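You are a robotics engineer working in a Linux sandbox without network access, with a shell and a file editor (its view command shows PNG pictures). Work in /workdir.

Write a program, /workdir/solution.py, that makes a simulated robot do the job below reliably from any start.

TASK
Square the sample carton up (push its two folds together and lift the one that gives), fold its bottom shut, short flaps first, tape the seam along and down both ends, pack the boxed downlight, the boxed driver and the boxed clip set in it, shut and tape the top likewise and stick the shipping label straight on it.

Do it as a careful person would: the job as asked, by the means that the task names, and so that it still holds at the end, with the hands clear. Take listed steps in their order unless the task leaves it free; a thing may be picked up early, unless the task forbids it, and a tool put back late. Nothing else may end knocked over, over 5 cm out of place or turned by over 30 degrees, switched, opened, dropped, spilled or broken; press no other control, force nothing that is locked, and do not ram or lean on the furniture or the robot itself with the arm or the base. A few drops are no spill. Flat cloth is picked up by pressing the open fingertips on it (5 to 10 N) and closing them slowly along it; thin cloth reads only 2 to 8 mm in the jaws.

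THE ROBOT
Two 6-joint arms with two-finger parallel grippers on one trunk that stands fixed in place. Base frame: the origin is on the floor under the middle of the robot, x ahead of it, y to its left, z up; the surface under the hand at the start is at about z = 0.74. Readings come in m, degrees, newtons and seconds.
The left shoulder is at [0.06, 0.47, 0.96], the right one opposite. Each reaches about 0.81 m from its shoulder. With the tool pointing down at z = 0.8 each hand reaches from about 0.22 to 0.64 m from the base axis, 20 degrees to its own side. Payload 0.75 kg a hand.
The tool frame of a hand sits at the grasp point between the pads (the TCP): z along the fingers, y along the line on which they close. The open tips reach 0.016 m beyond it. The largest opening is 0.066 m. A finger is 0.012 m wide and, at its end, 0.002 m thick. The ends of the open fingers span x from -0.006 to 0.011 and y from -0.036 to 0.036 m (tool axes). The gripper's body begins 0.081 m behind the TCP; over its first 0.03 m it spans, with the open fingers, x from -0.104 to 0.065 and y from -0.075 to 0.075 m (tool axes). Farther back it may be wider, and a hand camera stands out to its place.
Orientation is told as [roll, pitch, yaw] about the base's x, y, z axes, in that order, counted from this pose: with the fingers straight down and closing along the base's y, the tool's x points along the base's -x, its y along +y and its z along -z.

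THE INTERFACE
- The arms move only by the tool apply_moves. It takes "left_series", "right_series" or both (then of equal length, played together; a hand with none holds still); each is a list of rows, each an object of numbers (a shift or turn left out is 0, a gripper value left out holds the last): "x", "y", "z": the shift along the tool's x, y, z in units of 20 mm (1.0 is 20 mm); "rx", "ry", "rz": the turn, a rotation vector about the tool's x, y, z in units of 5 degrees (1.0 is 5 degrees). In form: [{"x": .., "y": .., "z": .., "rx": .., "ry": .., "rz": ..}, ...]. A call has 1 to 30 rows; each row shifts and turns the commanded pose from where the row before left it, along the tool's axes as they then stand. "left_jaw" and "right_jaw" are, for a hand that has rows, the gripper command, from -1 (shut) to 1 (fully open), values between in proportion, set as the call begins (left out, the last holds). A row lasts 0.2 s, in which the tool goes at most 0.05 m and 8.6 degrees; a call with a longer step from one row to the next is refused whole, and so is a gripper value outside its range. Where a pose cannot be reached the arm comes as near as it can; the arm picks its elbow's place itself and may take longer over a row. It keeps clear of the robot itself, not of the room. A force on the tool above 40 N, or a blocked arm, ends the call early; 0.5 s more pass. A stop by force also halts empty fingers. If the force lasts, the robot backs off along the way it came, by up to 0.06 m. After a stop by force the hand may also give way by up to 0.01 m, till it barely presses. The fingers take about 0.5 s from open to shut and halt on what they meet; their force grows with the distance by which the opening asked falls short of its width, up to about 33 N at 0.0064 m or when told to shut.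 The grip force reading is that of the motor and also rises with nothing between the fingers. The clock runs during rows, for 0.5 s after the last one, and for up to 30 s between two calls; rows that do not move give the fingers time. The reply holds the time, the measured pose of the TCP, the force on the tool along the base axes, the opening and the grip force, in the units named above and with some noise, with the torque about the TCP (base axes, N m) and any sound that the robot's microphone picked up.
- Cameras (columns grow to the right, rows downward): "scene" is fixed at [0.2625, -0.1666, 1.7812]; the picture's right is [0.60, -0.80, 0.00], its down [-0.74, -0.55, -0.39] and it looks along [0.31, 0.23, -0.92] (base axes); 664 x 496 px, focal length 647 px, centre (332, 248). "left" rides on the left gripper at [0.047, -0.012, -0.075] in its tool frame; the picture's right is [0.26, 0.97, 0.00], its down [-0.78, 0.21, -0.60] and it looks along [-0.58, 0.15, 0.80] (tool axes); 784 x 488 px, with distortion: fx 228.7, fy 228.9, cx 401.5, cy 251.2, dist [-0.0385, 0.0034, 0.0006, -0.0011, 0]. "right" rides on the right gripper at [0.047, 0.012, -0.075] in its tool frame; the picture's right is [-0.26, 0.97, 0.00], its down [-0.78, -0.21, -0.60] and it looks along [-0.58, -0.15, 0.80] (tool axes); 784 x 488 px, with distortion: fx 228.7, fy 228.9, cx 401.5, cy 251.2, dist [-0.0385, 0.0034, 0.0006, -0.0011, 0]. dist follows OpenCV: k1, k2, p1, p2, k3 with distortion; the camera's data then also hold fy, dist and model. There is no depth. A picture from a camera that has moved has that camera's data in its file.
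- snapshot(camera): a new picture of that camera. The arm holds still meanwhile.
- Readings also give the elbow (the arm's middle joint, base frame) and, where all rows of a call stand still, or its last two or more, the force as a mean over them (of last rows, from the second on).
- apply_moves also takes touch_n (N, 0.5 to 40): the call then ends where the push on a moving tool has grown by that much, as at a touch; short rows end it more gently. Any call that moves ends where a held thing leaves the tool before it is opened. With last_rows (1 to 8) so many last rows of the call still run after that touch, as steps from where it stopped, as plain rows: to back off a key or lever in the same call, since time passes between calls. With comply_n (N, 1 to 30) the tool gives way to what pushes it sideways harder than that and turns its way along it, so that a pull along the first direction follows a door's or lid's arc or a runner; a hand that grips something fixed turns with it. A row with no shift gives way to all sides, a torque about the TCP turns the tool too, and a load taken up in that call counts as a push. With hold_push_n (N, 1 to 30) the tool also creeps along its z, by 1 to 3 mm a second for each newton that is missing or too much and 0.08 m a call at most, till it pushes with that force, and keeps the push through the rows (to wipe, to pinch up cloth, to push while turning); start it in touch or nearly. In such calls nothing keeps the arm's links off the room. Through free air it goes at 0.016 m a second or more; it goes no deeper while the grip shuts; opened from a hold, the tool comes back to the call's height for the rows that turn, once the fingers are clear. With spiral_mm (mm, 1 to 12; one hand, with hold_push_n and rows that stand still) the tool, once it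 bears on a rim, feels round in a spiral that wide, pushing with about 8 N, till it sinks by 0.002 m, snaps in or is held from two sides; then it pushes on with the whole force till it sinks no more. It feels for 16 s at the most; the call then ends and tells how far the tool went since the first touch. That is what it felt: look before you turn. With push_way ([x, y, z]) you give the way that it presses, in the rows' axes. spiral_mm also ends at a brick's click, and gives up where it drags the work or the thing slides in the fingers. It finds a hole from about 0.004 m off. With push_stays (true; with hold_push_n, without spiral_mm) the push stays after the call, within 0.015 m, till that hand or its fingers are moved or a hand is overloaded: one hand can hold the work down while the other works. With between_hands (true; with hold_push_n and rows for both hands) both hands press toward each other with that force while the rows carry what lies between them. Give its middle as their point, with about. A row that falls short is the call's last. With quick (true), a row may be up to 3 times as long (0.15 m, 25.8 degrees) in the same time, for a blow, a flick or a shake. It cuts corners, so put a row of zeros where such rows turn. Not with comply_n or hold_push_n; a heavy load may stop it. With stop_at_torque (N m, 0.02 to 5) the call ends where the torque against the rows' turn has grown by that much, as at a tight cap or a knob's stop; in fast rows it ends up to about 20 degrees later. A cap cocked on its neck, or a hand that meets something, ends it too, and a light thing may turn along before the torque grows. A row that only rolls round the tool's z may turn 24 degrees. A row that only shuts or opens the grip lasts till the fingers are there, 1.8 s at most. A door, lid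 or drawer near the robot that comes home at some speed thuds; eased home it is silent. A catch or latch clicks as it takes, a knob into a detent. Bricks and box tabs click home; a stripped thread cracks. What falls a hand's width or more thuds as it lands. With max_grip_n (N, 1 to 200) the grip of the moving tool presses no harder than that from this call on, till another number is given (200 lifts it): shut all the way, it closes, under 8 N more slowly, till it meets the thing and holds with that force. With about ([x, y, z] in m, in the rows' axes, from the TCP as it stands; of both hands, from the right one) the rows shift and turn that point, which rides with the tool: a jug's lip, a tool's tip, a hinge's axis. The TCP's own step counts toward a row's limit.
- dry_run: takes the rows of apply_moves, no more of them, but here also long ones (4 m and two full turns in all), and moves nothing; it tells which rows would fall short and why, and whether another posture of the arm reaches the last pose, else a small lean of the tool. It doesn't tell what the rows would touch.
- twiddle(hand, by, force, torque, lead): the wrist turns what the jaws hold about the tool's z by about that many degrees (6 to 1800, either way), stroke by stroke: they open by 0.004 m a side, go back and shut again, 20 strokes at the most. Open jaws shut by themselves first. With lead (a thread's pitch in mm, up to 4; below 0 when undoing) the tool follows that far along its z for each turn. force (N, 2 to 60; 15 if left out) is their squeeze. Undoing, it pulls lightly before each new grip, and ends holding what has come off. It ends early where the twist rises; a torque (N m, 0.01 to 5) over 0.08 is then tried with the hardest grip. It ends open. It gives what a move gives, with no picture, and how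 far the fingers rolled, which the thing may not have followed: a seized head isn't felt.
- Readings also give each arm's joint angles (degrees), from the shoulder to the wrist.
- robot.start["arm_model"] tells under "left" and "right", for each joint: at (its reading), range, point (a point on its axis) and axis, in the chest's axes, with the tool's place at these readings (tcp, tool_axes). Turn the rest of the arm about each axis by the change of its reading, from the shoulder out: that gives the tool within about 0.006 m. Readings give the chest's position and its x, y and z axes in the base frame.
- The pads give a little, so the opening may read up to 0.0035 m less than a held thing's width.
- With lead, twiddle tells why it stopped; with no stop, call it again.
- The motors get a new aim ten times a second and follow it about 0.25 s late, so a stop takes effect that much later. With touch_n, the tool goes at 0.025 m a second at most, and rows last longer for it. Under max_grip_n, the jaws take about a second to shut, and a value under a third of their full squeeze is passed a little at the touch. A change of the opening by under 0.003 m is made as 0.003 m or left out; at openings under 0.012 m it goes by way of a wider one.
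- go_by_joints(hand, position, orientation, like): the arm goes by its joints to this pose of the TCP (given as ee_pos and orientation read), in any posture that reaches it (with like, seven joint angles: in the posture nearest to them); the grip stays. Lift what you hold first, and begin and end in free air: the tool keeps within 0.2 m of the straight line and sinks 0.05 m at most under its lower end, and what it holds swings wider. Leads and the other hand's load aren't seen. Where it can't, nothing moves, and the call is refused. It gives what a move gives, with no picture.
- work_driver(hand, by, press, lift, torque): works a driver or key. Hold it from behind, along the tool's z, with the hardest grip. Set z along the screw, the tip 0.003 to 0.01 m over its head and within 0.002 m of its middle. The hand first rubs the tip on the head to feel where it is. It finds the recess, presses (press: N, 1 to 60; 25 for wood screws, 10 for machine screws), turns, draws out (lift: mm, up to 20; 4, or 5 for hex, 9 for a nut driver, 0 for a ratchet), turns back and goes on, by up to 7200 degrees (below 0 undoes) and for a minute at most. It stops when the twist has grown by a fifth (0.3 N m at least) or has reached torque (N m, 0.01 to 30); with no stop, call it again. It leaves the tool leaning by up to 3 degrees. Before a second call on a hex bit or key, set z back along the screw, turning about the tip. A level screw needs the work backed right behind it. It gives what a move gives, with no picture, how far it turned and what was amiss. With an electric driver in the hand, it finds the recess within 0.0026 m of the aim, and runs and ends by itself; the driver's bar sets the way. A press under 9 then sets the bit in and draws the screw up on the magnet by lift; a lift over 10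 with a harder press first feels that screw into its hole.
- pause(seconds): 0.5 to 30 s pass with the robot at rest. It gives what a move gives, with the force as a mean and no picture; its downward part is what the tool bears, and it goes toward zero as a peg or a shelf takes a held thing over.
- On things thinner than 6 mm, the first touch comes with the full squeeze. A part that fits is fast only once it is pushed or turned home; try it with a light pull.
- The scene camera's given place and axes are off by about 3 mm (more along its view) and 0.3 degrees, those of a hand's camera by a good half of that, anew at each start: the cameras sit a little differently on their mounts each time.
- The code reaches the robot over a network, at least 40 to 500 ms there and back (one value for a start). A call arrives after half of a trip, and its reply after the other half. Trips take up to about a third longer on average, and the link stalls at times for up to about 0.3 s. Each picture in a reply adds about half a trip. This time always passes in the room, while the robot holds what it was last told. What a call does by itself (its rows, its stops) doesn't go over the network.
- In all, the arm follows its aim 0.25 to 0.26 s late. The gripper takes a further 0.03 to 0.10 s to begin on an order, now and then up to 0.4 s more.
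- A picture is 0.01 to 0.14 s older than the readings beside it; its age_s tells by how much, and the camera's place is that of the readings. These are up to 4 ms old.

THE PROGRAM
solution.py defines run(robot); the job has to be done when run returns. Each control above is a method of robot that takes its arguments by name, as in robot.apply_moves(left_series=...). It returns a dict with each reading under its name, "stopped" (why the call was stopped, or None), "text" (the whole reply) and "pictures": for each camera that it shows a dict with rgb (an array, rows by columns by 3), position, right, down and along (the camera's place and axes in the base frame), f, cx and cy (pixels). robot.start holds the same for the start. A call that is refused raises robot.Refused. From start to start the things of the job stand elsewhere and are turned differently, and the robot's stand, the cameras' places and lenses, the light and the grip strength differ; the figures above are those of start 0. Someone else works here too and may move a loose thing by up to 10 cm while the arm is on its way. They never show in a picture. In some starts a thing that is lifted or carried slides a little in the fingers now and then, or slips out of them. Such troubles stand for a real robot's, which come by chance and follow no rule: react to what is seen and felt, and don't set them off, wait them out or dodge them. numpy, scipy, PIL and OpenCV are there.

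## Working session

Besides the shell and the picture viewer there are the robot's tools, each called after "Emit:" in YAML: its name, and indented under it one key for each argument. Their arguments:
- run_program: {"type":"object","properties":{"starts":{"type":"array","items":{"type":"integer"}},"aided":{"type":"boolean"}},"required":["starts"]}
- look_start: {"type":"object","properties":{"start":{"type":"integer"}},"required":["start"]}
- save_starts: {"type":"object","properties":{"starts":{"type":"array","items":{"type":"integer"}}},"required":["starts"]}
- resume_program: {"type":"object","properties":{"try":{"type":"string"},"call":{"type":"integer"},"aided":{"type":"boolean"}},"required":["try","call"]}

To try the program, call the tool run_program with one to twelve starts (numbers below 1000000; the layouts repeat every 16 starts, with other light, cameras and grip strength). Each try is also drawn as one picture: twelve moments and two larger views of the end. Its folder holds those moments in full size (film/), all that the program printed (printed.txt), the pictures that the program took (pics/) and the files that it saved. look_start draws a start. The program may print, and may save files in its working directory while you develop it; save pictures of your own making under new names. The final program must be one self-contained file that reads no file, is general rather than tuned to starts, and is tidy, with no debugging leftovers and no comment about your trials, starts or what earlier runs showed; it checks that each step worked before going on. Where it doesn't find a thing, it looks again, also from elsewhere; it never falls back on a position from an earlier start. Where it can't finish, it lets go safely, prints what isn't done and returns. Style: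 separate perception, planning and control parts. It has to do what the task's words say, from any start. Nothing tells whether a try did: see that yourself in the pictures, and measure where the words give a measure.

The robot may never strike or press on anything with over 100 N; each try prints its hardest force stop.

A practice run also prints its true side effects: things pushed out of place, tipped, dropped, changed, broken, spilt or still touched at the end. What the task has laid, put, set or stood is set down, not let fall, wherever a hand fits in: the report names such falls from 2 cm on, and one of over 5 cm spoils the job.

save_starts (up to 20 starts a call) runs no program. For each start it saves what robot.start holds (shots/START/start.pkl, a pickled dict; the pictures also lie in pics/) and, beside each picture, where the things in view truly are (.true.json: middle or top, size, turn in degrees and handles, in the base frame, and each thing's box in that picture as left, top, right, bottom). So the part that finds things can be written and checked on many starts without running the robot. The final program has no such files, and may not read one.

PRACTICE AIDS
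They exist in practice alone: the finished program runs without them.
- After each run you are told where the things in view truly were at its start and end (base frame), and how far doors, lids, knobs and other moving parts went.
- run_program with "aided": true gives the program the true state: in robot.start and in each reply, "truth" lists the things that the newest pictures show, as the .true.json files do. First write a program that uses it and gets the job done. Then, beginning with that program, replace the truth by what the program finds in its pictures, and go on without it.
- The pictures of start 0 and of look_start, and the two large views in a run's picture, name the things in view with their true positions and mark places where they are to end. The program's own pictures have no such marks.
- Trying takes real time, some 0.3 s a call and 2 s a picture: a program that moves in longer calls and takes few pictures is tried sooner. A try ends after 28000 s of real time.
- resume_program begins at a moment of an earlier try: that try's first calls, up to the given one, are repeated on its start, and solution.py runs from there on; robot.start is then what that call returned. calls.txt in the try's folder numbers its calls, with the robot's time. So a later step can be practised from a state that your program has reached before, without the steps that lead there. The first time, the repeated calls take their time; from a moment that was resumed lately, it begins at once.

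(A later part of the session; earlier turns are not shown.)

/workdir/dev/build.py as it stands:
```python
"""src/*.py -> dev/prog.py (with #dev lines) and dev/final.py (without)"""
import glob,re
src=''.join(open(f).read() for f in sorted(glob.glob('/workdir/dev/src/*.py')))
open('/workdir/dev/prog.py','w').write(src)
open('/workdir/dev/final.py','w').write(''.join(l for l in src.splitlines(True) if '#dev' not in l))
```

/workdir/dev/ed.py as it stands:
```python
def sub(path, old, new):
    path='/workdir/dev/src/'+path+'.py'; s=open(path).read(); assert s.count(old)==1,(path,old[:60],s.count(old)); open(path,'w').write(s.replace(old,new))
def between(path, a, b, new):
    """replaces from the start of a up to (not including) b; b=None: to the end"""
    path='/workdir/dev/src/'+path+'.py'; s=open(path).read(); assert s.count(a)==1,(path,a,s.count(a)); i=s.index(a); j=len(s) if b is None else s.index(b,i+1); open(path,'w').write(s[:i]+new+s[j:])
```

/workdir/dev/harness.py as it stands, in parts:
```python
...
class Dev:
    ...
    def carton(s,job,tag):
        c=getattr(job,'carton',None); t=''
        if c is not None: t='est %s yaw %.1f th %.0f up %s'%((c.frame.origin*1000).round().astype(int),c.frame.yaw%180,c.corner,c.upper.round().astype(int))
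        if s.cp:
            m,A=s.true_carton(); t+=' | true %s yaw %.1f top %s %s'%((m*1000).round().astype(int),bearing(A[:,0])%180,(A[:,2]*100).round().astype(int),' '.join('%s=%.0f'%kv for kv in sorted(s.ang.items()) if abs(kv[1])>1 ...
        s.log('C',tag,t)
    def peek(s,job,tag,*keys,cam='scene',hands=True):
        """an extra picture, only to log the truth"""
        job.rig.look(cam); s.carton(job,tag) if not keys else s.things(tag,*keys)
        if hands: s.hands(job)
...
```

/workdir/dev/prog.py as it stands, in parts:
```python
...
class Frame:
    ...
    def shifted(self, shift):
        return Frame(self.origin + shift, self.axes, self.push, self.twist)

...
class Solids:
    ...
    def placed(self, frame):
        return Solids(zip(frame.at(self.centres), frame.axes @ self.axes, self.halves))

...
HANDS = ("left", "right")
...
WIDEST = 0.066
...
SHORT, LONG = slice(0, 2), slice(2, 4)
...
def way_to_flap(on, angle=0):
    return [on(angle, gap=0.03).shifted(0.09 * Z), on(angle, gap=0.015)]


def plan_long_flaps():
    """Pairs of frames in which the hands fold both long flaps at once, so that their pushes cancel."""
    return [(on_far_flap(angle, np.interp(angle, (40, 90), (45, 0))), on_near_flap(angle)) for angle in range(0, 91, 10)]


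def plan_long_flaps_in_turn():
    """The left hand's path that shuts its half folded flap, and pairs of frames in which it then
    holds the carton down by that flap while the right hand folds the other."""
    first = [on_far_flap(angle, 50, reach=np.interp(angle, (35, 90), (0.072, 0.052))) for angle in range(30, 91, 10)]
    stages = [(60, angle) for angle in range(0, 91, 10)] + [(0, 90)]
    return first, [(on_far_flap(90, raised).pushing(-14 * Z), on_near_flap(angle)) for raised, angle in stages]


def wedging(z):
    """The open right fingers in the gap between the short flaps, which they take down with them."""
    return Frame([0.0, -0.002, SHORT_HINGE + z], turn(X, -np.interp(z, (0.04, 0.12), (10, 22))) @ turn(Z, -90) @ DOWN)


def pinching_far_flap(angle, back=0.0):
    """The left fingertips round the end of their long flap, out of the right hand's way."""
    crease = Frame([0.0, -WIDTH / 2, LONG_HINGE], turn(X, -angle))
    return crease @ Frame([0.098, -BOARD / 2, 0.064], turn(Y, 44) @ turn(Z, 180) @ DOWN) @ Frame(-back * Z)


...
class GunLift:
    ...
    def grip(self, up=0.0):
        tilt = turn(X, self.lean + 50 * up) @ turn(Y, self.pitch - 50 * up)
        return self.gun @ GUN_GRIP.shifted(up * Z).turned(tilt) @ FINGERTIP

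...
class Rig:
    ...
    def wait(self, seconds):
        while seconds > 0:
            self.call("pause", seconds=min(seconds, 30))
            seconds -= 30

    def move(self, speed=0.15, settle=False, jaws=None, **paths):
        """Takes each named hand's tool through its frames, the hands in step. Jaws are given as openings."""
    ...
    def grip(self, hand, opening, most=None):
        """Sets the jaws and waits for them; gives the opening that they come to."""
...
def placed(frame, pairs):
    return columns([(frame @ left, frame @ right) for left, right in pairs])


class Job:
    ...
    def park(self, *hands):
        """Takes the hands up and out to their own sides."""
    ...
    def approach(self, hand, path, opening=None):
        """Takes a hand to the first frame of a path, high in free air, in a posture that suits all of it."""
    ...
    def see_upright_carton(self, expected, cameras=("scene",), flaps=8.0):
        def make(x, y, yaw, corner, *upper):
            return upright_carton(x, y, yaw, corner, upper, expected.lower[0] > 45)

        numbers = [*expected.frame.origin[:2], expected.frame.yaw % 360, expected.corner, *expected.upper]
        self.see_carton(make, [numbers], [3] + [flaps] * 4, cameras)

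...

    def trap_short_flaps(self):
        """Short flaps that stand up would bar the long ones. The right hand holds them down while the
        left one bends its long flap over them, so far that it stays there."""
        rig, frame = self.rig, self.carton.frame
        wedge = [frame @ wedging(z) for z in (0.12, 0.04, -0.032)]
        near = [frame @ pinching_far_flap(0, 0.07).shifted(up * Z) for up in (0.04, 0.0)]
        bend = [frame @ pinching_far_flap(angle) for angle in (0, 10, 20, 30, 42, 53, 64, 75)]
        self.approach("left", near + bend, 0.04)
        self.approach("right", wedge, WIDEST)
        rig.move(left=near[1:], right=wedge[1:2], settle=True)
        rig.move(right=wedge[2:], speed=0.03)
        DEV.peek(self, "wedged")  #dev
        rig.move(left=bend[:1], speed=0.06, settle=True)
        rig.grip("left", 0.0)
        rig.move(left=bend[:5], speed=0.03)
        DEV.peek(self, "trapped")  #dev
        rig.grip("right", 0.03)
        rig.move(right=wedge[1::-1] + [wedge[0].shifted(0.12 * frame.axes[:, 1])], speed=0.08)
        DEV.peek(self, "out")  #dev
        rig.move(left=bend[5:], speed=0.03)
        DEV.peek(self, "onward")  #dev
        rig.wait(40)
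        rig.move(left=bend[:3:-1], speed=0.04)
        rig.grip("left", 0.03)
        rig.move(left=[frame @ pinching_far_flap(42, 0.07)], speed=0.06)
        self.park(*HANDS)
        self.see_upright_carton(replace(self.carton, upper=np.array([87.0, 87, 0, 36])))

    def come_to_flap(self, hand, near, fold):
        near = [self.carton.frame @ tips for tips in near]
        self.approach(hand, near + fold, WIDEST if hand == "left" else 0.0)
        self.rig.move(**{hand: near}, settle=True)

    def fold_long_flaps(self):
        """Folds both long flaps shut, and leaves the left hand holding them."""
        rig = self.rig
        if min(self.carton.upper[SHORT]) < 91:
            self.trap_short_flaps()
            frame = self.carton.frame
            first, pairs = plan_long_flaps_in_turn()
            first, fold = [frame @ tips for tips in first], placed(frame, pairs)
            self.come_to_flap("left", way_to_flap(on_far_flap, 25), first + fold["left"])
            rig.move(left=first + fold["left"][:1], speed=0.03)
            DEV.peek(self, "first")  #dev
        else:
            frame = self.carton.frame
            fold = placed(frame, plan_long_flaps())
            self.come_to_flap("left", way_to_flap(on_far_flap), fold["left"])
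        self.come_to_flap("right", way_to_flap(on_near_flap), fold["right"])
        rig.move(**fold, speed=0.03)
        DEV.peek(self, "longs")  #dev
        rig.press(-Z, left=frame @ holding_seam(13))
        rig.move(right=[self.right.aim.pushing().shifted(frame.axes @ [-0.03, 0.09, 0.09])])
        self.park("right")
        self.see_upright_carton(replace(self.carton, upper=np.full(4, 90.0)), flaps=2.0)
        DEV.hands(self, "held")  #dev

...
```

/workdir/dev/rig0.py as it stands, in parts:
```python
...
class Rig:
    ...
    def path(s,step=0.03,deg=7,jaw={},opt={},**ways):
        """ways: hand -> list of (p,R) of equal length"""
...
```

```bash
cd /workdir; cat dev/src/30_perception.py
```

```text
# ======================================================================================
# Perception: pictures, colours and outlines
# ======================================================================================

@dataclass(frozen=True)
class Colour:
    """A colour as log(R/G) and log(G/B), counted from the table's, which cancels light and cast."""
    chroma: tuple
    stray: float
    strongest: float = 3.5
    dimmest: float = 0.28
    on_dark: bool = False
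    stickers: bool = False


CARD = Colour((0.16, 0.19), 0.06)
WHITE = Colour((-0.033, -0.072), 0.045, strongest=2.8, dimmest=0.45)
PAPER = Colour((-0.045, -0.10), 0.05, strongest=2.0, dimmest=0.8, on_dark=True)
BLUE = Colour((-0.42, -0.5), 0.14, dimmest=0.15, stickers=True)
YELLOW = Colour((0.12, 1.05), 0.17, stickers=True)
RED = Colour((0.7, -0.03), 0.13, dimmest=0.2)
HUB = replace(RED, on_dark=True)
GLOSSY_RED = Colour((0.15, -0.12), 0.3, strongest=9.0, dimmest=0.22, on_dark=True)
TAPE = Colour((0.36, 0.46), 0.1, dimmest=0.2)

# The top view of the table, on which pictures are laid out.
CELL = 0.004
PLAN_X, PLAN_Y = np.arange(0.12, 0.88, CELL), np.arange(-0.66, 0.58, CELL)
GRID = np.dstack(np.meshgrid(PLAN_X, PLAN_Y, indexing="ij"))


class View:
    """One picture, with its colours, the place of its camera, and each arm's joints and opening."""

    def __init__(self, camera, picture, arms):
        self.camera, self.arms = camera, arms
        axes = Rotation.from_matrix(np.column_stack([picture[k] for k in ("right", "down", "along")])).as_matrix()
        self.given = self.frame = Frame(picture["position"], axes)
        self.focal = np.array([picture["f"], picture.get("fy", picture["f"])])
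        self.centre = np.array([picture["cx"], picture["cy"]]) - 0.5
        self.distortion = np.array(picture.get("dist", [0.0] * 5), float)
        soft = cv2.GaussianBlur(np.asarray(picture["rgb"], np.float32)[..., :3], (0, 0), 0.7) + 4
        self.light, self.chroma = soft.mean(2), -np.diff(np.log(soft), axis=2)
        self.tint, self.level, self.bias = np.zeros(2), 160.0, 0.0
        self.clear = np.ones(self.light.shape, np.uint8)
        self.rgb = np.asarray(picture["rgb"])[..., :3]  #dev

    def project(self, points, frame=None):
        p = (frame or self.frame).local(np.atleast_2d(points))
        x, y = (p[:, :2] / np.maximum(p[:, 2:], 0.4 * np.linalg.norm(p, axis=1)[:, None])).T
        k1, k2, p1, p2, k3 = self.distortion
        r = x * x + y * y
        s = 1 + r * (k1 + r * (k2 + r * k3))
        bent = [x * s + 2 * p1 * x * y + p2 * (r + 2 * x * x), y * s + p1 * (r + 2 * y * y) + 2 * p2 * x * y]
        return np.column_stack(bent) * self.focal + self.centre

    def rays(self, pixels):
        straight = cv2.undistortPoints(((pixels - self.centre) / self.focal)[:, None], np.eye(3), self.distortion)
        return np.insert(straight[:, 0], 2, 1.0, axis=1) @ self.frame.axes.T

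    def sees(self, points, border=3):
        p, at = self.frame.local(np.atleast_2d(points)), self.project(points)
        inside = (at > border) & (at < np.array(self.light.shape[::-1]) - 1 - border)
        return (p[:, 2] > 0.42 * np.linalg.norm(p, axis=1)) & inside.all(1)

    def hide(self, solids):
        """Marks the pixels that these solids cover as telling nothing."""
        self.clear[:] = 1
        for part in solids.blocks():
            skin = Solids([part]).skin(0.03)
            ahead = self.frame.local(skin)[:, 2] > 0.003
            if ahead.sum() >= 3:
                cv2.fillConvexPoly(self.clear, cv2.convexHull(self.project(skin[ahead]).astype(np.int32)), 0)

    def shows(self, point):
        return bool(self.sees(point)[0] and self.clear[tuple(self.project(point)[0, ::-1].astype(int))])

    def plan(self, image, height):
        """The image laid out on the table's top view at a height; zero where it shows nothing."""
        points = np.insert(GRID, 2, height, axis=2).reshape(-1, 3)
        at = np.where(self.sees(points)[:, None], self.project(points), -9).astype(np.float32)
        return cv2.remap(image.astype(np.float32), at.reshape(len(PLAN_X), -1, 2), None, cv2.INTER_LINEAR)

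    def guess_tint(self):
        """The table's colour, found as the one that stands beside the carton's in the picture."""
        light, chroma = self.plan(self.light, TABLE), self.plan(self.chroma, TABLE)
        chroma = chroma[light > 70]
        bins = np.arange(-0.205, 0.6, 0.01)
        counts = cv2.GaussianBlur(np.histogram2d(*chroma.T, bins=[bins, bins])[0], (0, 0), 1.5)
        da, db = (round(c / 0.01) for c in CARD.chroma)
        both = counts[:-da, :-db] * counts[da:, db:]
        tint = bins[list(np.unravel_index(both.argmax(), both.shape))] + 0.005
        card = chroma[(np.abs(chroma - tint - CARD.chroma) < 0.05).all(1)]
        return np.median(card, 0) - CARD.chroma if len(card) > 300 else np.full(2, np.nan)

    def set_tint(self, tint):
        self.tint = tint
        table = self.light[self.bare_table()]
        if len(table) > 2000:
            self.level = float(np.percentile(table, 60))

    def bare_table(self):
        return (np.abs(self.chroma - self.tint) < [0.045, 0.055]).all(2) & (self.light > 75)

    def layer(self, colour):
        """For each pixel, how much it has of the colour, and how sure that is: the robot is dark."""
        a, b = np.moveaxis(self.chroma - self.tint.astype(np.float32), 2, 0)
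        ca, cb = colour.chroma
        size = math.hypot(ca, cb)
        along, across = (ca * a + cb * b) / size ** 2, (cb * a - ca * b) / size
        light = self.light / self.level
        share = (np.clip(along, 0, 1) * np.clip(2 - np.abs(across) / colour.stray / (0.7 + 0.3 * np.abs(along)), 0, 1)
                 * np.clip(2 * (colour.strongest - along) + 1, 0, 1) * np.clip((light - colour.dimmest) / 0.1 + 1, 0, 1))
        if colour.stickers:
            around = cv2.morphologyEx((share > 0.6).astype(np.uint8), cv2.MORPH_CLOSE, np.ones((3, 3), np.uint8))
            outlines = cv2.findContours(around, cv2.RETR_EXTERNAL, cv2.CHAIN_APPROX_SIMPLE)[0]
            around = cv2.drawContours(around, [cv2.convexHull(outline) for outline in outlines], -1, 1, -1)
            share = np.maximum(share, cv2.erode(around, np.ones((3, 3), np.uint8)))
        sure = np.maximum(np.clip((light - max(colour.dimmest, 0.42)) / 0.1 + 0.5, 0, 1), share > 0.8)
        return share, self.clear * (np.ones_like(sure) if colour.on_dark else sure)


class Edges:
    """Where a colour really ends in a view, near samples of the outline that some solids would have."""
    FLANK = 4

    def __init__(self, view, layer, solids, reach, screen=None):
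        eye, focal = view.frame.origin, view.focal[0]
        which, local, outward = solids.outline(eye, 6 / focal, 1.5 / focal)
        rays = solids.points(which, local) - eye
        keep = view.sees(eye + rays)
        if screen is not None:
            keep &= screen.hits(eye, rays) > 0.995
        which, local, outward, rays = which[keep], local[keep], outward[keep], rays[keep]
        at = view.project(eye + rays)
        normal = (view.project(eye + rays + 1e-4 * np.cross(outward, rays)) - at)[:, ::-1] * [1, -1]
        normal *= np.sign(((view.project(eye + rays + 1e-4 * outward) - at) * normal).sum(1))[:, None]
        normal /= np.linalg.norm(normal, axis=1)[:, None] + 1e-12
        found, good, plain = self.scan(layer, at, normal, reach)
        self.view, self.expected = view, int((plain | good).sum())
        self.which, self.local, self.normal = which[good], local[good], normal[good]
        self.found = (at + found[:, None] * normal)[good]

    def scan(self, layer, at, normal, reach):
        """Along each normal: how far out the step lies, whether it is one, and whether one could show."""
        w = self.FLANK
        steps = np.arange(-reach - w, reach + w + 1)
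        line = (at[:, None] + steps[None, :, None] * normal[:, None])[..., ::-1].transpose(2, 0, 1)
        share, sure = (map_coordinates(image, line, order=1) for image in layer)
        total = np.cumsum(np.pad((2 * share - 1) * sure, ((0, 0), (1, 0))), 1)
        mid = np.arange(w, len(steps) - w)
        score = (total[:, mid] - total[:, mid - w] - total[:, mid + w + 1] + total[:, mid + 1]) / (2 * w)
        best = np.argmax(score - 0.15 * np.abs(steps[mid]) / reach, 1)
        rows, window = np.arange(len(best))[:, None], mid[best][:, None] + np.arange(-w, w + 1)
        step = share[rows, window]
        high, low = step[:, :2].mean(1)[:, None], step[:, -2:].mean(1)[:, None]
        width = np.clip((step[:, 1:-1] - low) / np.maximum(high - low, 0.1), -0.2, 1.2).sum(1)
        good = (score[rows[:, 0], best] > 0.5) & (sure[rows, window].min(1) > 0.3)
        return steps[mid[best]] - w + 0.5 + width, good, sure[:, reach:reach + 2 * w + 1].min(1) > 0.5

    def misses(self, solids, frame=None):
        """By how many pixels the outline of the solids lies outside the edges found."""
        at = self.view.project(solids.points(self.which, self.local), frame)
        return ((at - self.found) * self.normal).sum(1) - self.view.bias


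def robust_fit(misses, numbers, prior, spread, noise):
    """The numbers near the prior that make most misses small, and how uncertain each of them stays."""
    for _ in range(2):
        miss = misses(numbers)
        slope = np.column_stack([(misses(numbers + 1e-3 * step) - miss) / 1e-3 for step in np.diag(spread)])
        change = np.zeros(len(numbers))
        for widen in (4, 3, 2, 1.5, 1, 1, 1):
            weight = 0.3 / ((widen * noise) ** 2 + (miss + slope @ change) ** 2)
            normal = slope.T @ (weight[:, None] * slope) + np.eye(len(numbers))
            change = np.linalg.solve(normal, (prior - numbers) / spread - slope.T @ (weight * miss))
        numbers = numbers + change * spread
    return numbers, np.sqrt(np.diag(np.linalg.inv(normal))) * spread


@dataclass
class Fit:
    """A fitted shape: its numbers, their uncertainty, and how much of its outline the pictures bear out."""
    numbers: np.ndarray
    doubt: np.ndarray
    matched: int
    expected: int

    @property
    def share(self):
        return self.matched / max(self.expected, 1)

    @property
    def merit(self):
        return self.matched - 0.5 * (self.expected - self.matched)


def fit_outline(views, colours, shape, prior, spread, reaches=(12, 6, 4), screen=None):
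    """Fits the numbers from which shape() makes solids, one set for each colour, to the views."""
    prior, spread = np.array(prior, float), np.array(spread, float)
    layers = [(view, k, view.layer(colour)) for view in views for k, colour in enumerate(colours)]
    numbers = prior

    def misses(values):
        parts = shape(values)
        return np.concatenate([found.misses(parts[k]) for k, found in edges])

    for reach in reaches:
        solids = shape(numbers)
        screens = [[part for part in solids + [screen] if part is not None and part is not own] for own in solids]
        edges = [(k, Edges(view, layer, solids[k], reach, sum(screens[k][1:], screens[k][0]) if screens[k] else None))
                 for view, k, layer in layers]
        numbers, doubt = robust_fit(misses, numbers, prior, spread, max(0.5, reach / 8))
    matched = int((np.abs(misses(numbers)) < 0.45 * reaches[-1]).sum())
    return Fit(numbers, doubt, matched, sum(found.expected for _, found in edges))


def shadow(solids, eye, height, middle, radius=None):
    """What the solids cover on the top view at a height, seen from the eye, in cells round the middle."""
    corners = np.array(list(itertools.product((-1, 1), repeat=3)))
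    cells = []
    for centre, axes, half in solids.blocks():
        rays = centre + (corners * half) @ axes.T - eye
        spots = eye + rays * ((height - eye[2]) / np.minimum(rays[:, 2:], -0.03))
        cells.append(np.clip((spots - middle)[:, 1::-1] / CELL, -90, 90))
    radius = radius or int(np.abs(cells).max()) + 8
    image = np.zeros((2 * radius + 1, 2 * radius + 1), np.uint8)
    for spots in cells:
        cv2.fillConvexPoly(image, cv2.convexHull(np.rint((spots + radius) * 8).astype(np.int32)), 1, shift=3)
    return image


def peaks(scores, yaws, count):
    """The x, y and yaw of the highest scores on the top view, well apart from each other."""
    places = []
    while len(places) < count and scores.max() > 0:
        k, i, j = np.unravel_index(scores.argmax(), scores.shape)
        places.append(np.array([PLAN_X[i], PLAN_Y[j], yaws[k]]))
        scores[:, np.hypot(*(GRID - places[-1][:2]).T).T < 0.05] = 0
    return places


def cover_score(plan, solids, eye, height, middle):
    """For each cell: how well the solids, moved there from the middle, cover what the plan holds."""
    inside = shadow(solids, eye, height, middle)
    rim = cv2.dilate(inside, np.ones((7, 7), np.uint8)) - inside
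    core = cv2.erode(inside, np.ones((9, 9), np.uint8))
    return cv2.filter2D(plan, -1, (inside - 0.7 * core - rim).astype(np.float32), borderType=cv2.BORDER_CONSTANT)


def evidence(view, colour, height):
    share, sure = view.layer(colour)
    return view.plan((2 * share - 1) * sure, height)


def search_table(views, colours, shape, height, yaws, count):
    """The likeliest places of a low thing, from a top view in which the steepest looks count most."""
    steep = [(1 + ((GRID - view.frame.origin[:2]) ** 2).sum(2) / (view.frame.origin[2] - height) ** 2) ** -3
             * view.plan(view.clear, height) for view in views]
    plans = [(sum(weight * evidence(view, colour, height) for view, weight in zip(views, steep))
              / (sum(steep) + 0.05)).astype(np.float32) for colour in colours]
    scores = [sum(cover_score(plan, solids, 100 * Z, height, ZERO) for plan, solids in zip(plans, shape([0, 0, yaw])))
              for yaw in yaws]
    return peaks(np.array(scores), yaws, count)


def search_near(views, colours, shape, height, yaws, near, within, count=1):
    """The likeliest places of a thing near a given one, from its outline as each camera would see it."""
    middle = np.r_[near[:2], height]
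    plans = [(view.frame.origin, k, evidence(view, colour, height)) for view in views for k, colour in enumerate(colours)]
    scores = []
    for yaw in yaws:
        parts = shape([*near[:2], yaw])
        scores.append(sum(cover_score(plan, parts[k], eye, height, middle) for eye, k, plan in plans))
    scores = np.array(scores)
    scores[:, np.hypot(*(GRID - near[:2]).T).T > within] = 0
    return peaks(scores, yaws, count)


# ======================================================================================
# Perception: where the hands and the cameras truly are
# ======================================================================================

class Calibration:
    """Each arm's joint offsets, foot and camera mount, the scene camera's error, and the cameras' colours."""
    ARM_SPREAD = [2, 0.6, 0.6, 3, 2, 4] + [0.003] * 3 + [0.0016] * 3 + [0.18] * 3
    SCENE_SPREAD = [0.004] * 3 + [0.3] * 3
    SPREAD = np.array(ARM_SPREAD * 2 + SCENE_SPREAD + [0.5] * 3)
    CAMERAS = HANDS + ("scene",)

    def __init__(self, numbers=None):
        self.numbers = np.zeros(len(self.SPREAD)) if numbers is None else numbers
        self.tints = {}

    def of_arm(self, hand):
        """Joint offsets, shift of the foot, error of the camera's mount."""
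        first = HANDS.index(hand) * len(self.ARM_SPREAD)
        return np.split(self.numbers[first:first + len(self.ARM_SPREAD)], [6, 9])

    def true_tcp(self, hand, joints):
        offsets, foot, _ = self.of_arm(hand)
        return Posture(hand, joints + offsets).tcp.shifted(foot)

    def camera_frame(self, view):
        if view.camera == "scene":
            return view.given.nudged(self.numbers[-9:-3])
        joints = view.arms[view.camera][0]
        mount = Posture(view.camera, joints).tcp.inverse() @ view.given
        return self.true_tcp(view.camera, joints) @ mount.nudged(self.of_arm(view.camera)[2])

    def edge_bias(self, view):
        return self.numbers[-3:][self.CAMERAS.index(view.camera)]

    def correct(self, view):
        view.frame, view.bias = self.camera_frame(view), self.edge_bias(view)
        left, right = (arm_solids(hand, joints + self.of_arm(hand)[0], opening).placed(Frame(self.of_arm(hand)[1]))
                       for hand, (joints, opening) in view.arms.items())
        view.hide(left + right)
        view.set_tint(self.tints[view.camera] if view.camera in self.tints else view.guess_tint())
        return view

    def learn_tints(self, views):
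        for camera in {view.camera for view in views}:
            self.tints[camera] = np.nanmedian([view.guess_tint() for view in views if view.camera == camera], 0)


def aim_camera(view, solids):
    """Moves a view's camera till the solids of card fit its picture; gives the edges that it then finds."""
    layer, start, change = view.layer(CARD), view.frame, np.zeros(6)
    for reach in (40, 25, 12, 6, 4):
        view.frame = start.nudged(change)
        edges = Edges(view, layer, solids, reach)
        change, _ = robust_fit(lambda c: edges.misses(solids, start.nudged(c)), change, np.zeros(6),
                               np.array([0.01] * 3 + [3.0] * 3), max(0.5, reach / 8))
    return edges


def calibrate(calibration, views, place):
    """Fits the calibration and the flat carton's x, y and yaw together, to views of that carton.

    Gives the carton's place and, for each view, the share of the outline that then fits.
    """
    def misses(values):
        trial, solids = Calibration(values[3:]), flat_carton(*values[:3]).solids()
        return np.concatenate([found.misses(solids, trial.camera_frame(found.view)) + found.view.bias
                               - trial.edge_bias(found.view) for found in edges])

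    calibration.learn_tints(views)
    prior, spread = np.r_[place, np.zeros(len(Calibration.SPREAD))], np.r_[0.02, 0.02, 3.0, Calibration.SPREAD]
    numbers = np.r_[place, calibration.numbers]
    edges = [aim_camera(calibration.correct(view), flat_carton(*place).solids()) for view in views]
    for noise, reach in ((3.0, 8), (0.8, 4), (0.4, 4)):
        numbers, _ = robust_fit(misses, numbers, prior, spread, noise)
        calibration.numbers, solids = numbers[3:], flat_carton(*numbers[:3]).solids()
        edges = [Edges(calibration.correct(view), view.layer(CARD), solids, reach) for view in views]
    return numbers[:3], [(np.abs(found.misses(solids)) < 1.5).sum() / max(found.expected, 30) for found in edges]


# ======================================================================================
# Perception: the things
# ======================================================================================

BOX_COLOURS = {"downlight": WHITE, "driver": BLUE, "clip set": YELLOW}
GUN_COLOURS = [RED, HUB, HUB, TAPE]


def nearest_views(views, point, count=7):
    return sorted((view for view in views if view.sees(point)[0]),
                  key=lambda view: norm(view.frame.origin - point) + 1.0 * (not view.shows(point)))[:count]


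def fit_place(views, colours, shape, height, place):
    """The fit of x, y and yaw from a rough place, or None where the pictures do not bear it out."""
    views = nearest_views(views, np.r_[place[:2], height])
    fit = views and fit_outline(views, colours, shape, place, [0.012, 0.012, 6])
    return fit if fit and fit.share > 0.65 and fit.matched >= 15 and fit.doubt[:2].max() < 0.003 else None


def locate(views, colours, shapes, height, yaws, near=None):
    """Finds a thing on the table, near a place or anywhere. It may lie in several ways, each with its shape.

    Gives the number of the way and the thing's x, y and yaw, or None.
    """
    def guesses(shape):
        for spot in search_table(views, colours, shape, height, yaws, 5) if near is None else [near]:
            yield spot
            close = nearest_views(views, np.r_[spot[:2], height], 3)
            yield from close and search_near(close, colours, shape, height, yaws, spot, 0.06 if near is None else 0.14)

    found = []
    for way, shape in enumerate(shapes):
        for guess in guesses(shape):
            fit = fit_place(views, colours, shape, height, guess)
            if fit:
                DEV.fit = fit if not found or fit.share > max(found)[0] else DEV.fit  #dev
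                found.append((fit.share, way, tuple(fit.numbers)))
                if fit.share > 0.85:
                    return way, fit.numbers
    return (max(found)[1], np.array(max(found)[2])) if found else None


def find_flat_carton(views, near=None):
    """The flat carton's x, y and yaw, or None."""
    found = locate(views, [CARD], [lambda v: [flat_carton(*v).solids()]], TABLE, np.arange(30, 151, 4), near)
    return found and found[1]


def find_box(views, name, near=None, floor=TABLE):
    """The named box where it lies, on a broad or on a narrow side, or None."""
    length, wide, high = BOX_SIZES[name]
    sizes = [(length, wide, high), (length, high, wide)]
    shapes = [lambda v, size=size: [lying_box(size, *v, floor).solids()] for size in sizes]
    found = locate(views, [BOX_COLOURS[name]], shapes, floor + 0.8 * high, np.arange(0, 180, 9), near)
    return found and lying_box(sizes[found[0]], *found[1], floor)


def gun_parts(frame):
    return [part.placed(frame) for part in [GUN_HANDLE, *GUN_HUBS, GUN_ROLL]]


def find_gun(views, near=None):
    """The frame of the tape gun where it lies on the table, on either side, or None."""
    shapes = [lambda v, over=over: gun_parts(lying_gun(*v, over)) for over in (False, True)]
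    found = locate(views, GUN_COLOURS, shapes, TABLE + 0.045, np.arange(-180, 180, 8), near)
    return found and lying_gun(*found[1], found[0])


def find_label(views):
    """The frame of the label on its feeder, or None. It is the white patch with the dark feeder round it."""
    height, yaws = TABLE + FEEDER_HEIGHT, np.arange(-60, 61, 6)
    paper = sum(view.plan(view.layer(PAPER)[0] * view.clear, height) for view in views)
    dark = sum(view.plan((view.light < 0.55 * view.level) * view.clear, height) for view in views)
    scores = []
    for yaw in yaws:
        white, feeder = (shadow(part.placed(standing(0, 0, height, yaw)), 100 * Z, height, ZERO, 32).astype(np.float32)
                         for part in (LABEL, FEEDER))
        scores.append(cv2.filter2D(paper, -1, white) * cv2.filter2D(dark, -1, feeder * (1 - white)))
    for place in peaks(np.array(scores), yaws, 5):
        fit = fit_place(views, [PAPER], lambda v: [LABEL.placed(standing(*v[:2], height, v[2]))], height, place)
        DEV.fit = fit  #dev
        if fit:
            return standing(*fit.numbers[:2], height, fit.numbers[2])
    return None


def fit_held_label(views, held, droops):
    """The frame of the pinched third of the label, from where it should be, or None."""
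    def slid(numbers):
        return held @ Frame([*numbers[:2], 0], turn(Z, numbers[2]))

    fits = [fit_outline(views, [PAPER], lambda v: [drooping_label(slid(v), v[3:])], [0, 0, yaw, *droops],
                        [0.005, 0.005, 6, 3, 3]) for yaw in (0, 12, -12)]
    fit = max(fits, key=lambda fit: fit.merit)
    DEV.log("   held label", fit.numbers * [1e3, 1e3, 1, 1, 1], fit.matched, fit.expected)  #dev
    return slid(fit.numbers) if fit.share > 0.5 and fit.matched >= 15 else None


def find_laid_label(views, near):
    """The frame of the label where it lies flat, near a given frame, or None."""
    height = near.origin[2]
    found = locate(views, [PAPER], [lambda v: [LABEL.placed(standing(*v[:2], height, v[2]))]], height,
                   near.yaw + np.arange(-30, 31, 6), np.r_[near.origin[:2], near.yaw])
    return found and standing(*found[1][:2], height, found[1][2])


def find_table(views):
    """The table's front edge (x), its left edge (y), and a frame at the foot of the leaflet that stands on it."""
    votes = np.zeros(GRID.shape[:2])
    for view in views:
        table = view.bare_table() | (view.layer(CARD)[0] > 0.6)
        votes += view.plan(np.where(table, 1.0, -0.5 * (view.light > 0.5 * view.level) - 0.02) * view.clear, TABLE)
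    table = cv2.medianBlur((votes > 0).astype(np.uint8), 5) > 0
    front = PLAN_X[np.argmax(table[:, np.abs(PLAN_Y) < 0.35].mean(1) > 0.5)]
    left = PLAN_Y[::-1][np.argmax(table[np.abs(PLAN_X - 0.48) < 0.18].mean(0)[::-1] > 0.4)]
    yaws, scores = np.arange(-20, 21, 1.5), []
    for yaw in yaws:
        before, behind = (shadow(Solids([block([x, -LEAFLET_HALF, 0], [x + 0.012, LEAFLET_HALF, 0])]).placed(
            standing(0, 0, TABLE, yaw)), 100 * Z, TABLE, ZERO, 56).astype(np.float32) for x in (-0.014, 0.002))
        scores.append(cv2.filter2D(table.astype(np.float32), -1, before / before.sum() - behind / behind.sum()))
    x, y, yaw = peaks(np.array(scores) * (GRID[..., 0] > 0.5), yaws, 1)[0]
    return front, left, standing(x, y, TABLE, yaw)


def fit_carton(views, make, numbers, spread, height, screen=None, within=0.05):
    """Fits a carton that make() builds from numbers, of which the first three are x, y and yaw."""
    def shape(values):
        return [make(*values).solids()]

    numbers = np.array(numbers, float)
    places = search_near(views, [CARD], lambda place: shape(np.r_[place, numbers[3:]]), height,
                         numbers[2] + np.arange(-20, 21, 4), numbers, within)
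    fits = [fit_outline(views, [CARD], shape, np.r_[place, numbers[3:]], [0.012, 0.012, 6] + list(spread),
                        (14, 8, 5, 4), screen) for place in [numbers[:3]] + places]
    return max(fits, key=lambda fit: fit.merit)


def fit_held_gun(close, afar, ideal, hang):
    """How the gun hangs in the jaws, from the hand's view and the scene's, and from how it last hung.

    The jaws let it slide a little and turn about the grip. The rim of the hub gives another first guess.
    """
    def parts(numbers):
        gun = ideal @ hanging(numbers)
        return [part.placed(gun) for part in (GUN_HANDLE, *GUN_HUBS, GUN_TAPE)]

    def rim_misses(numbers):
        gun = ideal @ hanging(numbers)
        eye, ways = gun.local(close.frame.origin), close.rays(rim) @ gun.axes
        spots = eye + ways * (math.copysign(TAPE_HALF, eye[2]) - eye[2]) / ways[:, 2:]
        return np.r_[(np.hypot(*(spots[:, :2] - ROLL).T) - HUB_RADIUS) / 0.001, (numbers - hang) / spread]

    def refined(guess, reaches):
        return fit_outline([close, afar], [GLOSSY_RED, HUB, HUB, TAPE], parts, guess, spread, reaches)

    close.clear[:] = 1
    spread = np.array([0.005, 0.001, 0.003, 4, 6, 5])
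    blobs = cv2.findContours((close.layer(HUB)[0] > 0.5).astype(np.uint8), cv2.RETR_EXTERNAL, cv2.CHAIN_APPROX_NONE)[0]
    rim = max((blob[:, 0] for blob in blobs if blob[:, 0, 1].min() < 3), key=len, default=np.zeros((0, 2)))
    rim = rim[rim.min(1) > 3][::6]
    guesses = [hang, least_squares(rim_misses, hang, x_scale=spread, loss="soft_l1").x] if len(rim) > 15 else [hang]
    fits = [refined(guess, (30, 16, 8, 7)) for guess in guesses]
    if max(fit.share for fit in fits) < 0.55:
        fits += [refined(np.array([out, 0, -0.002, 0, droop, pry]), (30, 16, 8, 7))
                 for (out, droop), pry in itertools.product(((0.0, 0), (0.012, 12)), (-20, -12, -4, 4, 12))]
    fit = refined(max(fits, key=lambda fit: fit.merit).numbers, (12, 8, 7))
    DEV.guesses = [np.r_[f.numbers, f.matched] for f in sorted(fits, key=lambda f: -f.merit)[:3]]  #dev
    return fit
```

```bash
cd /workdir; cat dev/ed.py; cat > /tmp/e.py <<'EOF'
from ed import *
between('60_job','    def trap_short_flaps(self):','    def come_to_flap(','''    def bend_far_flap(self):
        """The left hand pinches its long flap and bends it so far that it stays half folded.

        Short flaps that stand up would bar it, so the right hand holds those down till it is over them.
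        """
        rig, frame, barred = self.rig, self.carton.frame, min(self.carton.upper[SHORT]) < 93
        wedge = [frame @ wedging(z) for z in (0.12, 0.04, -0.032)]
        near = [frame @ pinching_far_flap(0, 0.07).shifted(up * Z) for up in (0.04, 0.0)]
        bend = [frame @ pinching_far_flap(angle) for angle in (0, 10, 20, 30, 42, 53, 64, 75)]
        self.approach("left", near + bend, 0.04)
        rig.move(left=near[1:], settle=True)
        if barred:
            self.approach("right", wedge, WIDEST)
            rig.move(right=wedge[1:2], settle=True)
            rig.move(right=wedge[2:], speed=0.03)
            DEV.peek(self, "wedged")  #dev
        rig.move(left=bend[:1], speed=0.06, settle=True)
        rig.grip("left", 0.0)
        rig.move(left=bend[:5], speed=0.03)
        DEV.peek(self, "trapped")  #dev
        if barred:
            rig.grip("right", 0.03)
            rig.move(right=wedge[1::-1] + [wedge[0].shifted(0.12 * frame.axes[:, 1])], speed=0.08)
        rig.move(left=bend[5:], speed=0.03)
        DEV.peek(self, "onward")  #dev
        rig.wait(40)
        rig.move(left=bend[:3:-1], speed=0.04)
        rig.grip("left", 0.03)
        rig.move(left=[frame @ pinching_far_flap(42, 0.07)], speed=0.06)
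        self.park(*HANDS)
        self.see_upright_carton(replace(self.carton, upper=np.r_[np.maximum(self.carton.upper[SHORT], 87), 0, 36]))

''')
between('60_job','        if min(self.carton.upper[SHORT]) < 91:\n            self.trap','        self.come_to_flap("right"','''        self.bend_far_flap()
        frame = self.carton.frame
        first, pairs = plan_long_flaps()
        first, fold = [frame @ tips for tips in first], placed(frame, pairs)
        self.come_to_flap("left", way_to_flap(on_far_flap, 25), first + fold["left"])
        rig.move(left=first + fold["left"][:1], speed=0.03)
        DEV.peek(self, "first")  #dev
''')
between('46_plan_flaps','def plan_long_flaps():','def plan_long_flaps_in_turn','')
sub('46_plan_flaps','plan_long_flaps_in_turn','plan_long_flaps')
EOF
./py /tmp/e.py; python3 dev/build.py; cat > solution.py <<'EOF'
import sys; sys.path.insert(0,'/workdir/dev')
import harness
from prog import *
def f(job,dev,mark):
    job.fold_long_flaps()
def run(robot): harness.run(robot,extra=f,skip=True)
EOF
cat dev/dry.py dev/dry_more.py; SKIP=1 ./py dev/dry.py 2,0 | tail -8
```

```text
def sub(path, old, new):
    path='/workdir/dev/src/'+path+'.py'; s=open(path).read(); assert s.count(old)==1,(path,old[:60],s.count(old)); open(path,'w').write(s.replace(old,new))
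def between(path, a, b, new):
    """replaces from the start of a up to (not including) b; b=None: to the end"""
    path='/workdir/dev/src/'+path+'.py'; s=open(path).read(); assert s.count(a)==1,(path,a,s.count(a)); i=s.index(a); j=len(s) if b is None else s.index(b,i+1); open(path,'w').write(s[:i]+new+s[j:])
"""Runs the job with a perfect robot and expected states: checks reach, joint limits and clearance on the 16 layouts."""
import sys; sys.path.insert(0,'/workdir/dev')
from prog import *
import prog,json,glob,pickle,cmodel,traceback,time
np.set_printoptions(suppress=True,linewidth=220,precision=2)
class Quiet:
    def __getattr__(s,n): return lambda *a,**k:None
    def log(s,*a): s.__dict__.setdefault('lines',[]).append(' '.join(map(str,a)))
def layout(k):
    T=json.load(open('/workdir/dev/layouts.json'))[str(k)]; c=T['sample carton']; yaw=c['yaw']+180
    flat=np.r_[np.array(c['centre'][:2])-level(yaw)[:2]*0.085,yaw]
    g=T['red tape gun']; l=T['shipping label']; f=T['leaflet']; front={0:.28,12:.28,6:.23,15:.23}.get(k,.18)+0.008
    return flat,Scene(front,{7:.4,6:.45}.get(k,.5),standing(*f['centre'][:2],TABLE,f['yaw']+90)@Frame([-0.092,0,0]),standing(*l['centre'],l['yaw']+90),lying_gun(*g['centre'][:2],g['yaw']),{n:lying_box(BOX_SIZES[n],*T['boxed '+n]['centre'][:2],T['boxed '+n]['yaw']) for n in BOX_SIZES})
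SHUT=hand_solids(0.0).skin(0.015)
class DryRig(Rig):
    def __init__(s):
        s.calibration=Calibration(); s.heard=[]; s.at_rest=True; s.time=0; r={}
        for h in HANDS:
            t=Posture(h,PARKED).tcp; r.update({h+'_ee_pos':t.origin,h+'_orientation':Rotation.from_matrix(t.axes@DOWN).as_euler('xyz',degrees=True),h+'_joint angles':np.insert(PARKED,2,0),h+'_opening':WIDEST,h+'_wrist_force':ZERO,h+'_ft_torque':ZERO})
        s.arms={h:Arm(h,s.calibration,r) for h in HANDS}; s.left,s.right=s.arms.values(); s.worst={}; s.holding={}
    def call(s,name,**k):
        for a in s.arms.values():
            a.joints=a.planned
            if a.hand+'_jaw' in k: a.opening=(k[a.hand+'_jaw']+1)/2*WIDEST
        s.time+=k.get('seconds',0.5)+0.2*len(k.get('left_series',k.get('right_series',[])))
        return {'stopped':None}
    def grip(s,hand,opening,most=None):
        a=s.arms[hand]; a.opening=opening; s.holding.pop(hand,None)
        if opening<0.01:
            tip=(a.tcp@FINGERTIP).origin[None]; sc=s.job.scene
            for n,b in sc.boxes.items():
                if b.solids().distance(tip)[0]<0.003: a.opening=b.size[1]; s.holding[hand]=n
            if GUN_HANDLE.placed(sc.gun).distance(tip)[0]<0.012: a.opening=0.019; s.holding[hand]='gun'
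            if hand not in s.holding and a.opening==0: a.opening=0.002
        return a.opening
    def look(s,c): return None
    def note(s,key,value,limit):
        if value<limit and value<s.worst.get(key,(9,))[0]: s.worst[key]=(value,[f.name+':%d'%f.lineno for f in traceback.extract_stack() if f.filename.endswith('prog.py') and f.name not in('move','settle')][-1])
    def move(s,speed=0.15,settle=False,jaws=None,**paths):
        arms=[s.arms[h] for h in paths]; dense=densify([[a.aim]+list(paths[a.hand]) for a in arms],0.02); sc=s.job.scene
        C={a.hand:a.course(f) for a,f in zip(arms,dense)}
        for i in range(len(dense[0])):
            q={h:C[h][i] if h in C else s.arms[h].planned for h in HANDS}; op={h:(jaws or {}).get(h,s.arms[h].opening) for h in HANDS}
            sk={h:Posture(h,q[h]).tcp.at(OPEN_HAND if op[h]>0.03 else SHUT) for h in HANDS}
            for h in C:
                s.note(h[0]+' joint',joint_margin(q[h])/1000,0.004); s.note(h[0]+' sing',abs(q[h][4])/1000,0.006)
                body=sk[h][(OPEN_HAND if op[h]>0.03 else SHUT)[:,2]<-0.025]; s.note(h[0]+' table',body[:,2].min()-TABLE,0.008)
                s.note(h[0]+' fixt',sc.fixtures().distance(body).min(),0.012)
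                tip=(Posture(h,q[h]).tcp@FINGERTIP).origin[None]
                for n,S in [('gun',GUN_BULK.placed(sc.gun))]+[(n,b.solids()) for n,b in sc.boxes.items()]:
                    if s.holding.get(h)!=n and n not in s.holding.values() and not (op[h]>0.03 and S.distance(tip)[0]<0.05): s.note(h[0]+' '+n,S.distance(sk[h]).min(),0.006)
                if s.watch_carton: s.note(h[0]+' carton',s.job.carton.solids().distance(body).min(),0.004)
            s.held(q,sk,op)
            if norm(sk['left'][0]-sk['right'][0])<0.45: s.note('hands',arm_solids('left',q['left'],op['left']).distance(sk['right']).min(),0.015)
        Rig.move(s,speed,False,jaws,**paths)
class DryJob(Job):
    def __init__(s,k):
        s.rig=DryRig(); s.rig.job=s; s.rig.watch_carton=False; s.left,s.right=s.rig.left,s.rig.right; s.flat,s.scene=layout(k); s.carton=flat_carton(*s.flat); s.extra_init()
    def extra_init(s): pass
    def learn_arms(s): pass
    def see_flat_carton(s): return np.r_[s.carton.frame.origin[:2],s.carton.frame.yaw]
    def see_carton(s,make,guesses,*a,**k): s.carton=make(*guesses[0])
    def see_lying_carton(s,corners): g=s.carton.ground; s.carton=lying_carton(*g.origin[:2],g.yaw+90,28 if s.carton.corner<10 else 90)
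    def see_box(s,name,*a,**k): return s.scene.boxes[name]
    def transfer(s,hand,name,grip,spot): s.notes.append('%s:%s'%(hand[0],name[:3])); Job.transfer(s,hand,name,grip,spot)
    def approach(s,*a,**k):
        s.rig.watch_carton=True; Job.approach(s,*a,**k); s.rig.watch_carton=False
exec(open('/workdir/dev/dry_more.py').read())
if __name__=='__main__':
    only=sys.argv[2].split(',') if len(sys.argv)>2 else None
    for k in (range(16) if len(sys.argv)<2 or sys.argv[1]=='all' else map(int,sys.argv[1].split(','))):
        prog.DEV=Quiet(); job=DryJob(k); job.notes=[]; out=''; t0=time.time()
        for step in job.steps():
            job.rig.worst={}; prog.DEV.lines=[]
            try: step()
            except Trouble as e: out+='\n    FAIL %s: %s %s %s'%(step.__name__,e,[f.name+':%d'%f.lineno for f in traceback.extract_tb(e.__traceback__)][1:4],prog.DEV.lines[-2:]); break
            finally:
                if job.rig.worst and (only is None or step.__name__ in only): out+='\n    '+step.__name__+': '+', '.join('%s %.0f (%s)'%(n,v*1000,w) for n,(v,w) in job.rig.worst.items())
        print(k,'work',job.work*1000,' '.join(job.notes),'%.0fs/%.0fs'%(job.rig.time,time.time()-t0),out)
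import os
GUN_SKIN=GUN_BULK.skin(0.015); HANG=eval(os.environ.get('HANG','[(-6,1,0),(0,9,5),(0,12,-20)]'))
def see_held_gun(s):
    r,d,p=HANG[min(s.pries,2)]; G=GUN_GRIP.origin
    s.hang=np.array([0.007*s.pries,0,0,r,d,p]); s.right.tool=gun_as_tool(s.hang)
def see_gun(s): s.pries=0; return s.scene.gun
def tape_wall(s,end):
    a,b=WALL_STOPS[end][::2]
    F=s.carton.frame; s.see_held_gun(); s.rig.move(right=[F@on_wall(end,a,gap=0.006),F@on_wall(end,a,14,4.5),F@on_wall(end,b,17,4.5),F@on_wall(end,b,5,gap=0.01)]); s.pries+=1; s.see_held_gun()
DryJob.seat_gun=lambda s:None
DryJob.see_held_gun,DryJob.see_gun,DryJob.tape_wall=see_held_gun,see_gun,tape_wall
def held(s,q,sk,op):
    if s.holding.get('right')=='gun' and s.right.weight and s.right.tool is not FINGERTIP:
        sc=s.job.scene; P=(Posture('right',q['right']).tcp@s.right.tool@Frame(-ROLLER)).at(GUN_SKIN)
        s.note('G fixt',sc.obstacles(but='gun').distance(P).min(),0.012); s.note('G left',arm_solids('left',q['left'],op['left']).distance(P).min(),0.015)
        if norm(P.mean(0)[:2]-s.job.carton.frame.origin[:2])>0.36 or 1: s.note('r carton',s.job.carton.solids().distance(sk['right']).min(),0.01)
DryRig.held=held
_pack=Job.pack_box
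def pack_box(s,name):
    s.rig.watch_carton=True; _ap=s.approach; s.approach=lambda *a,**k:Job.approach(s,*a,**k); _pack(s,name); s.rig.watch_carton=False; del s.approach
DryJob.pack_box=pack_box
FROM=os.environ.get('SKIP')
if FROM: DryJob.tape_seam=lambda s:(s.rig.move(left=[s.left.aim.pushing().shifted(0.06*Z)]),s.park('left'))
DryJob.see_label=lambda s,near,*a:near
prog.fit_held_label=lambda views,held,droops:held
_lab=Job.stick_label
def stick_label(s):
    s.rig.watch_carton=True; s.approach=lambda *a,**k:Job.approach(s,*a,**k); _lab(s); s.rig.watch_carton=False; del s.approach; s.notes+=[l for l in prog.DEV.lines if 'label grip' in l]
DryJob.stick_label=stick_label
if os.environ.get('LABEL'):
    def only_label(s):
        s.work=choose_work_place(s.scene); s.scene.boxes={}; s.carton=upright_carton(*s.work,SEAM,90,[90]*4,True)
    DryJob.steps=lambda s:[lambda:only_label(s),s.stick_label]
    fold_long_flaps: hands 4 (press:1853), l fixt 8 (bend_far_flap:2248)
    stick_label: r carton 3 (stick_label:2470), hands 9 (dab:2497)
0 work [418. -39.] l:dri    label grip LabelGrip(pitch=16, skew=15) 1.2440047239907857 841s/14s 
    shut_bottom: hands 2 (fold_short_flaps:2204)
    pack: l carton -2 (pack_box:2304), l joint 1 (pack_box:2316)
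    fold_top_short_flaps: hands 4 (fold_short_flaps:2204)
    fold_long_flaps: hands 4 (press:1853)
    stick_label: r carton -1 (stick_label:2470), hands 11 (dab:2497)
```

Emit:
resume_program:
  try: "087_start2"
  call: 266
  aided: true

```text
start 2: the program ran to its end; ended at 717 s after 44 calls; force stops 0; side effects: order back bottom is still touched; order front bottom is still touched; picture: runs/088_start2/film.png
truly, at the start (base frame, m): sample carton middle [0.375, -0.019, 0.742], turned -90.0 degrees; boxed downlight middle [0.459, 0.278, 0.761], turned -105.0 degrees; sample carton inside top [0.33, -0.019, 0.828], turned -90.0 degrees; boxed driver middle [0.582, -0.021, 0.756], turned 45.0 degrees; boxed clip set middle [0.221, 0.209, 0.755], turned -92.0 degrees; shipping label middle [0.61, -0.304, 0.815], turned -90.0 degrees; sample carton left wall middle [0.375, 0.016, 0.749], turned to 2.0 degrees (shut 90.0, open 0.0); sample carton left top flap middle [0.465, 0.016, 0.749], turned to 0.0 degrees (shut 90.0, open 0.0); sample carton left bottom flap middle [0.285, 0.016, 0.749], turned to 0.0 degrees (shut 90.0, open 0.0); sample carton front top flap middle [0.469, -0.019, 0.742], turned to 0.0 degrees (shut 90.0, open 0.0); sample carton front bottom flap middle [0.281, -0.019, 0.742], turned to 0.0 degrees (shut 90.0, open 0.0); sample carton back bottom flap middle [0.281, -0.189, 0.752], turned to 0.0 degrees (shut 90.0, open 0.0); sample carton back wall middle [0.375, -0.189, 0.752], turned to 178.0 degrees (shut 90.0, open 0.0); sample carton back top flap middle [0.469, -0.189, 0.752], turned to 0.0 degrees (shut 90.0, open 0.0); leaflet middle [0.764, 0.056, 0.873], turned -90.0 degrees; red tape gun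 middle [0.399, -0.457, 0.769], turned 5.0 degrees
truly, at the end (base frame, m): sample carton middle [0.362, -0.11, 0.876], turned -25.0 degrees; boxed downlight middle [0.481, 0.294, 0.761], turned -30.0 degrees; sample carton inside top [0.399, -0.031, 0.92], turned -25.0 degrees; boxed driver middle [0.298, 0.339, 0.756], turned 0.0 degrees; boxed clip set middle [0.258, 0.215, 0.755], turned 180.0 degrees; shipping label middle [0.61, -0.304, 0.815], turned -90.0 degrees; sample carton left bottom flap middle [0.33, 0.0, 0.919], turned to 94.6 degrees (shut 90.0, open 0.0); sample carton front bottom flap middle [0.38, -0.07, 0.926], turned to 90.4 degrees (shut 90.0, open 0.0); sample carton back bottom flap middle [0.423, 0.006, 0.926], turned to 89.9 degrees (shut 90.0, open 0.0); sample carton left wall middle [0.291, 0.019, 0.876], turned to 87.7 degrees (shut 90.0, open 0.0); sample carton back wall middle [0.441, 0.044, 0.875], turned to 92.3 degrees (shut 90.0, open 0.0); sample carton right bottom flap middle [0.474, -0.065, 0.92], turned to 93.4 degrees (shut 90.0, open 0.0); sample carton left top flap middle [0.291, 0.019, 0.786], turned to -0.4 degrees (shut 90.0, open 0.0); sample carton front top flap middle [0.362, -0.109, 0.783], turned to 2.2 degrees (shut 90.0, open 0.0); sample carton right wall middle [0.512, -0.085, 0.876], turned to 87.7 degrees (shut 90.0, open 0.0); sample carton back top flap middle [0.437, 0.035, 0.782], turned to 12.2 degrees (shut 90.0, open 0.0)
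truly, parts that move: sample carton left wall turns from 90 (shut) to 0 (open) degrees: 2 at the start, 2 to 87.9 on the way, 87.7 at the end; sample carton left top flap turns from 90 (shut) to 0 (open) degrees: 0 at the start, -0.4 to 0 on the way, -0.4 at the end; sample carton left bottom flap turns from 90 (shut) to 0 (open) degrees: 0 at the start, 0 to 155.1 on the way, 94.6 at the end; sample carton front top flap turns from 90 (shut) to 0 (open) degrees: 0 at the start, -0.1 to 2.2 on the way, 2.2 at the end; sample carton front bottom flap turns from 90 (shut) to 0 (open) degrees: 0 at the start, -0.4 to 90.4 on the way, 90.4 at the end; sample carton back bottom flap turns from 90 (shut) to 0 (open) degrees: 0 at the start, -0.5 to 90.4 on the way, 89.9 at the end; sample carton back wall turns from 90 (shut) to 0 (open) degrees: 178 at the start, 92.1 to 178 on the way, 92.3 at the end; sample carton back top flap turns from 90 (shut) to 0 (open) degrees: 0 at the start, -1 to 17.4 on the way, 12.2 at the end
```

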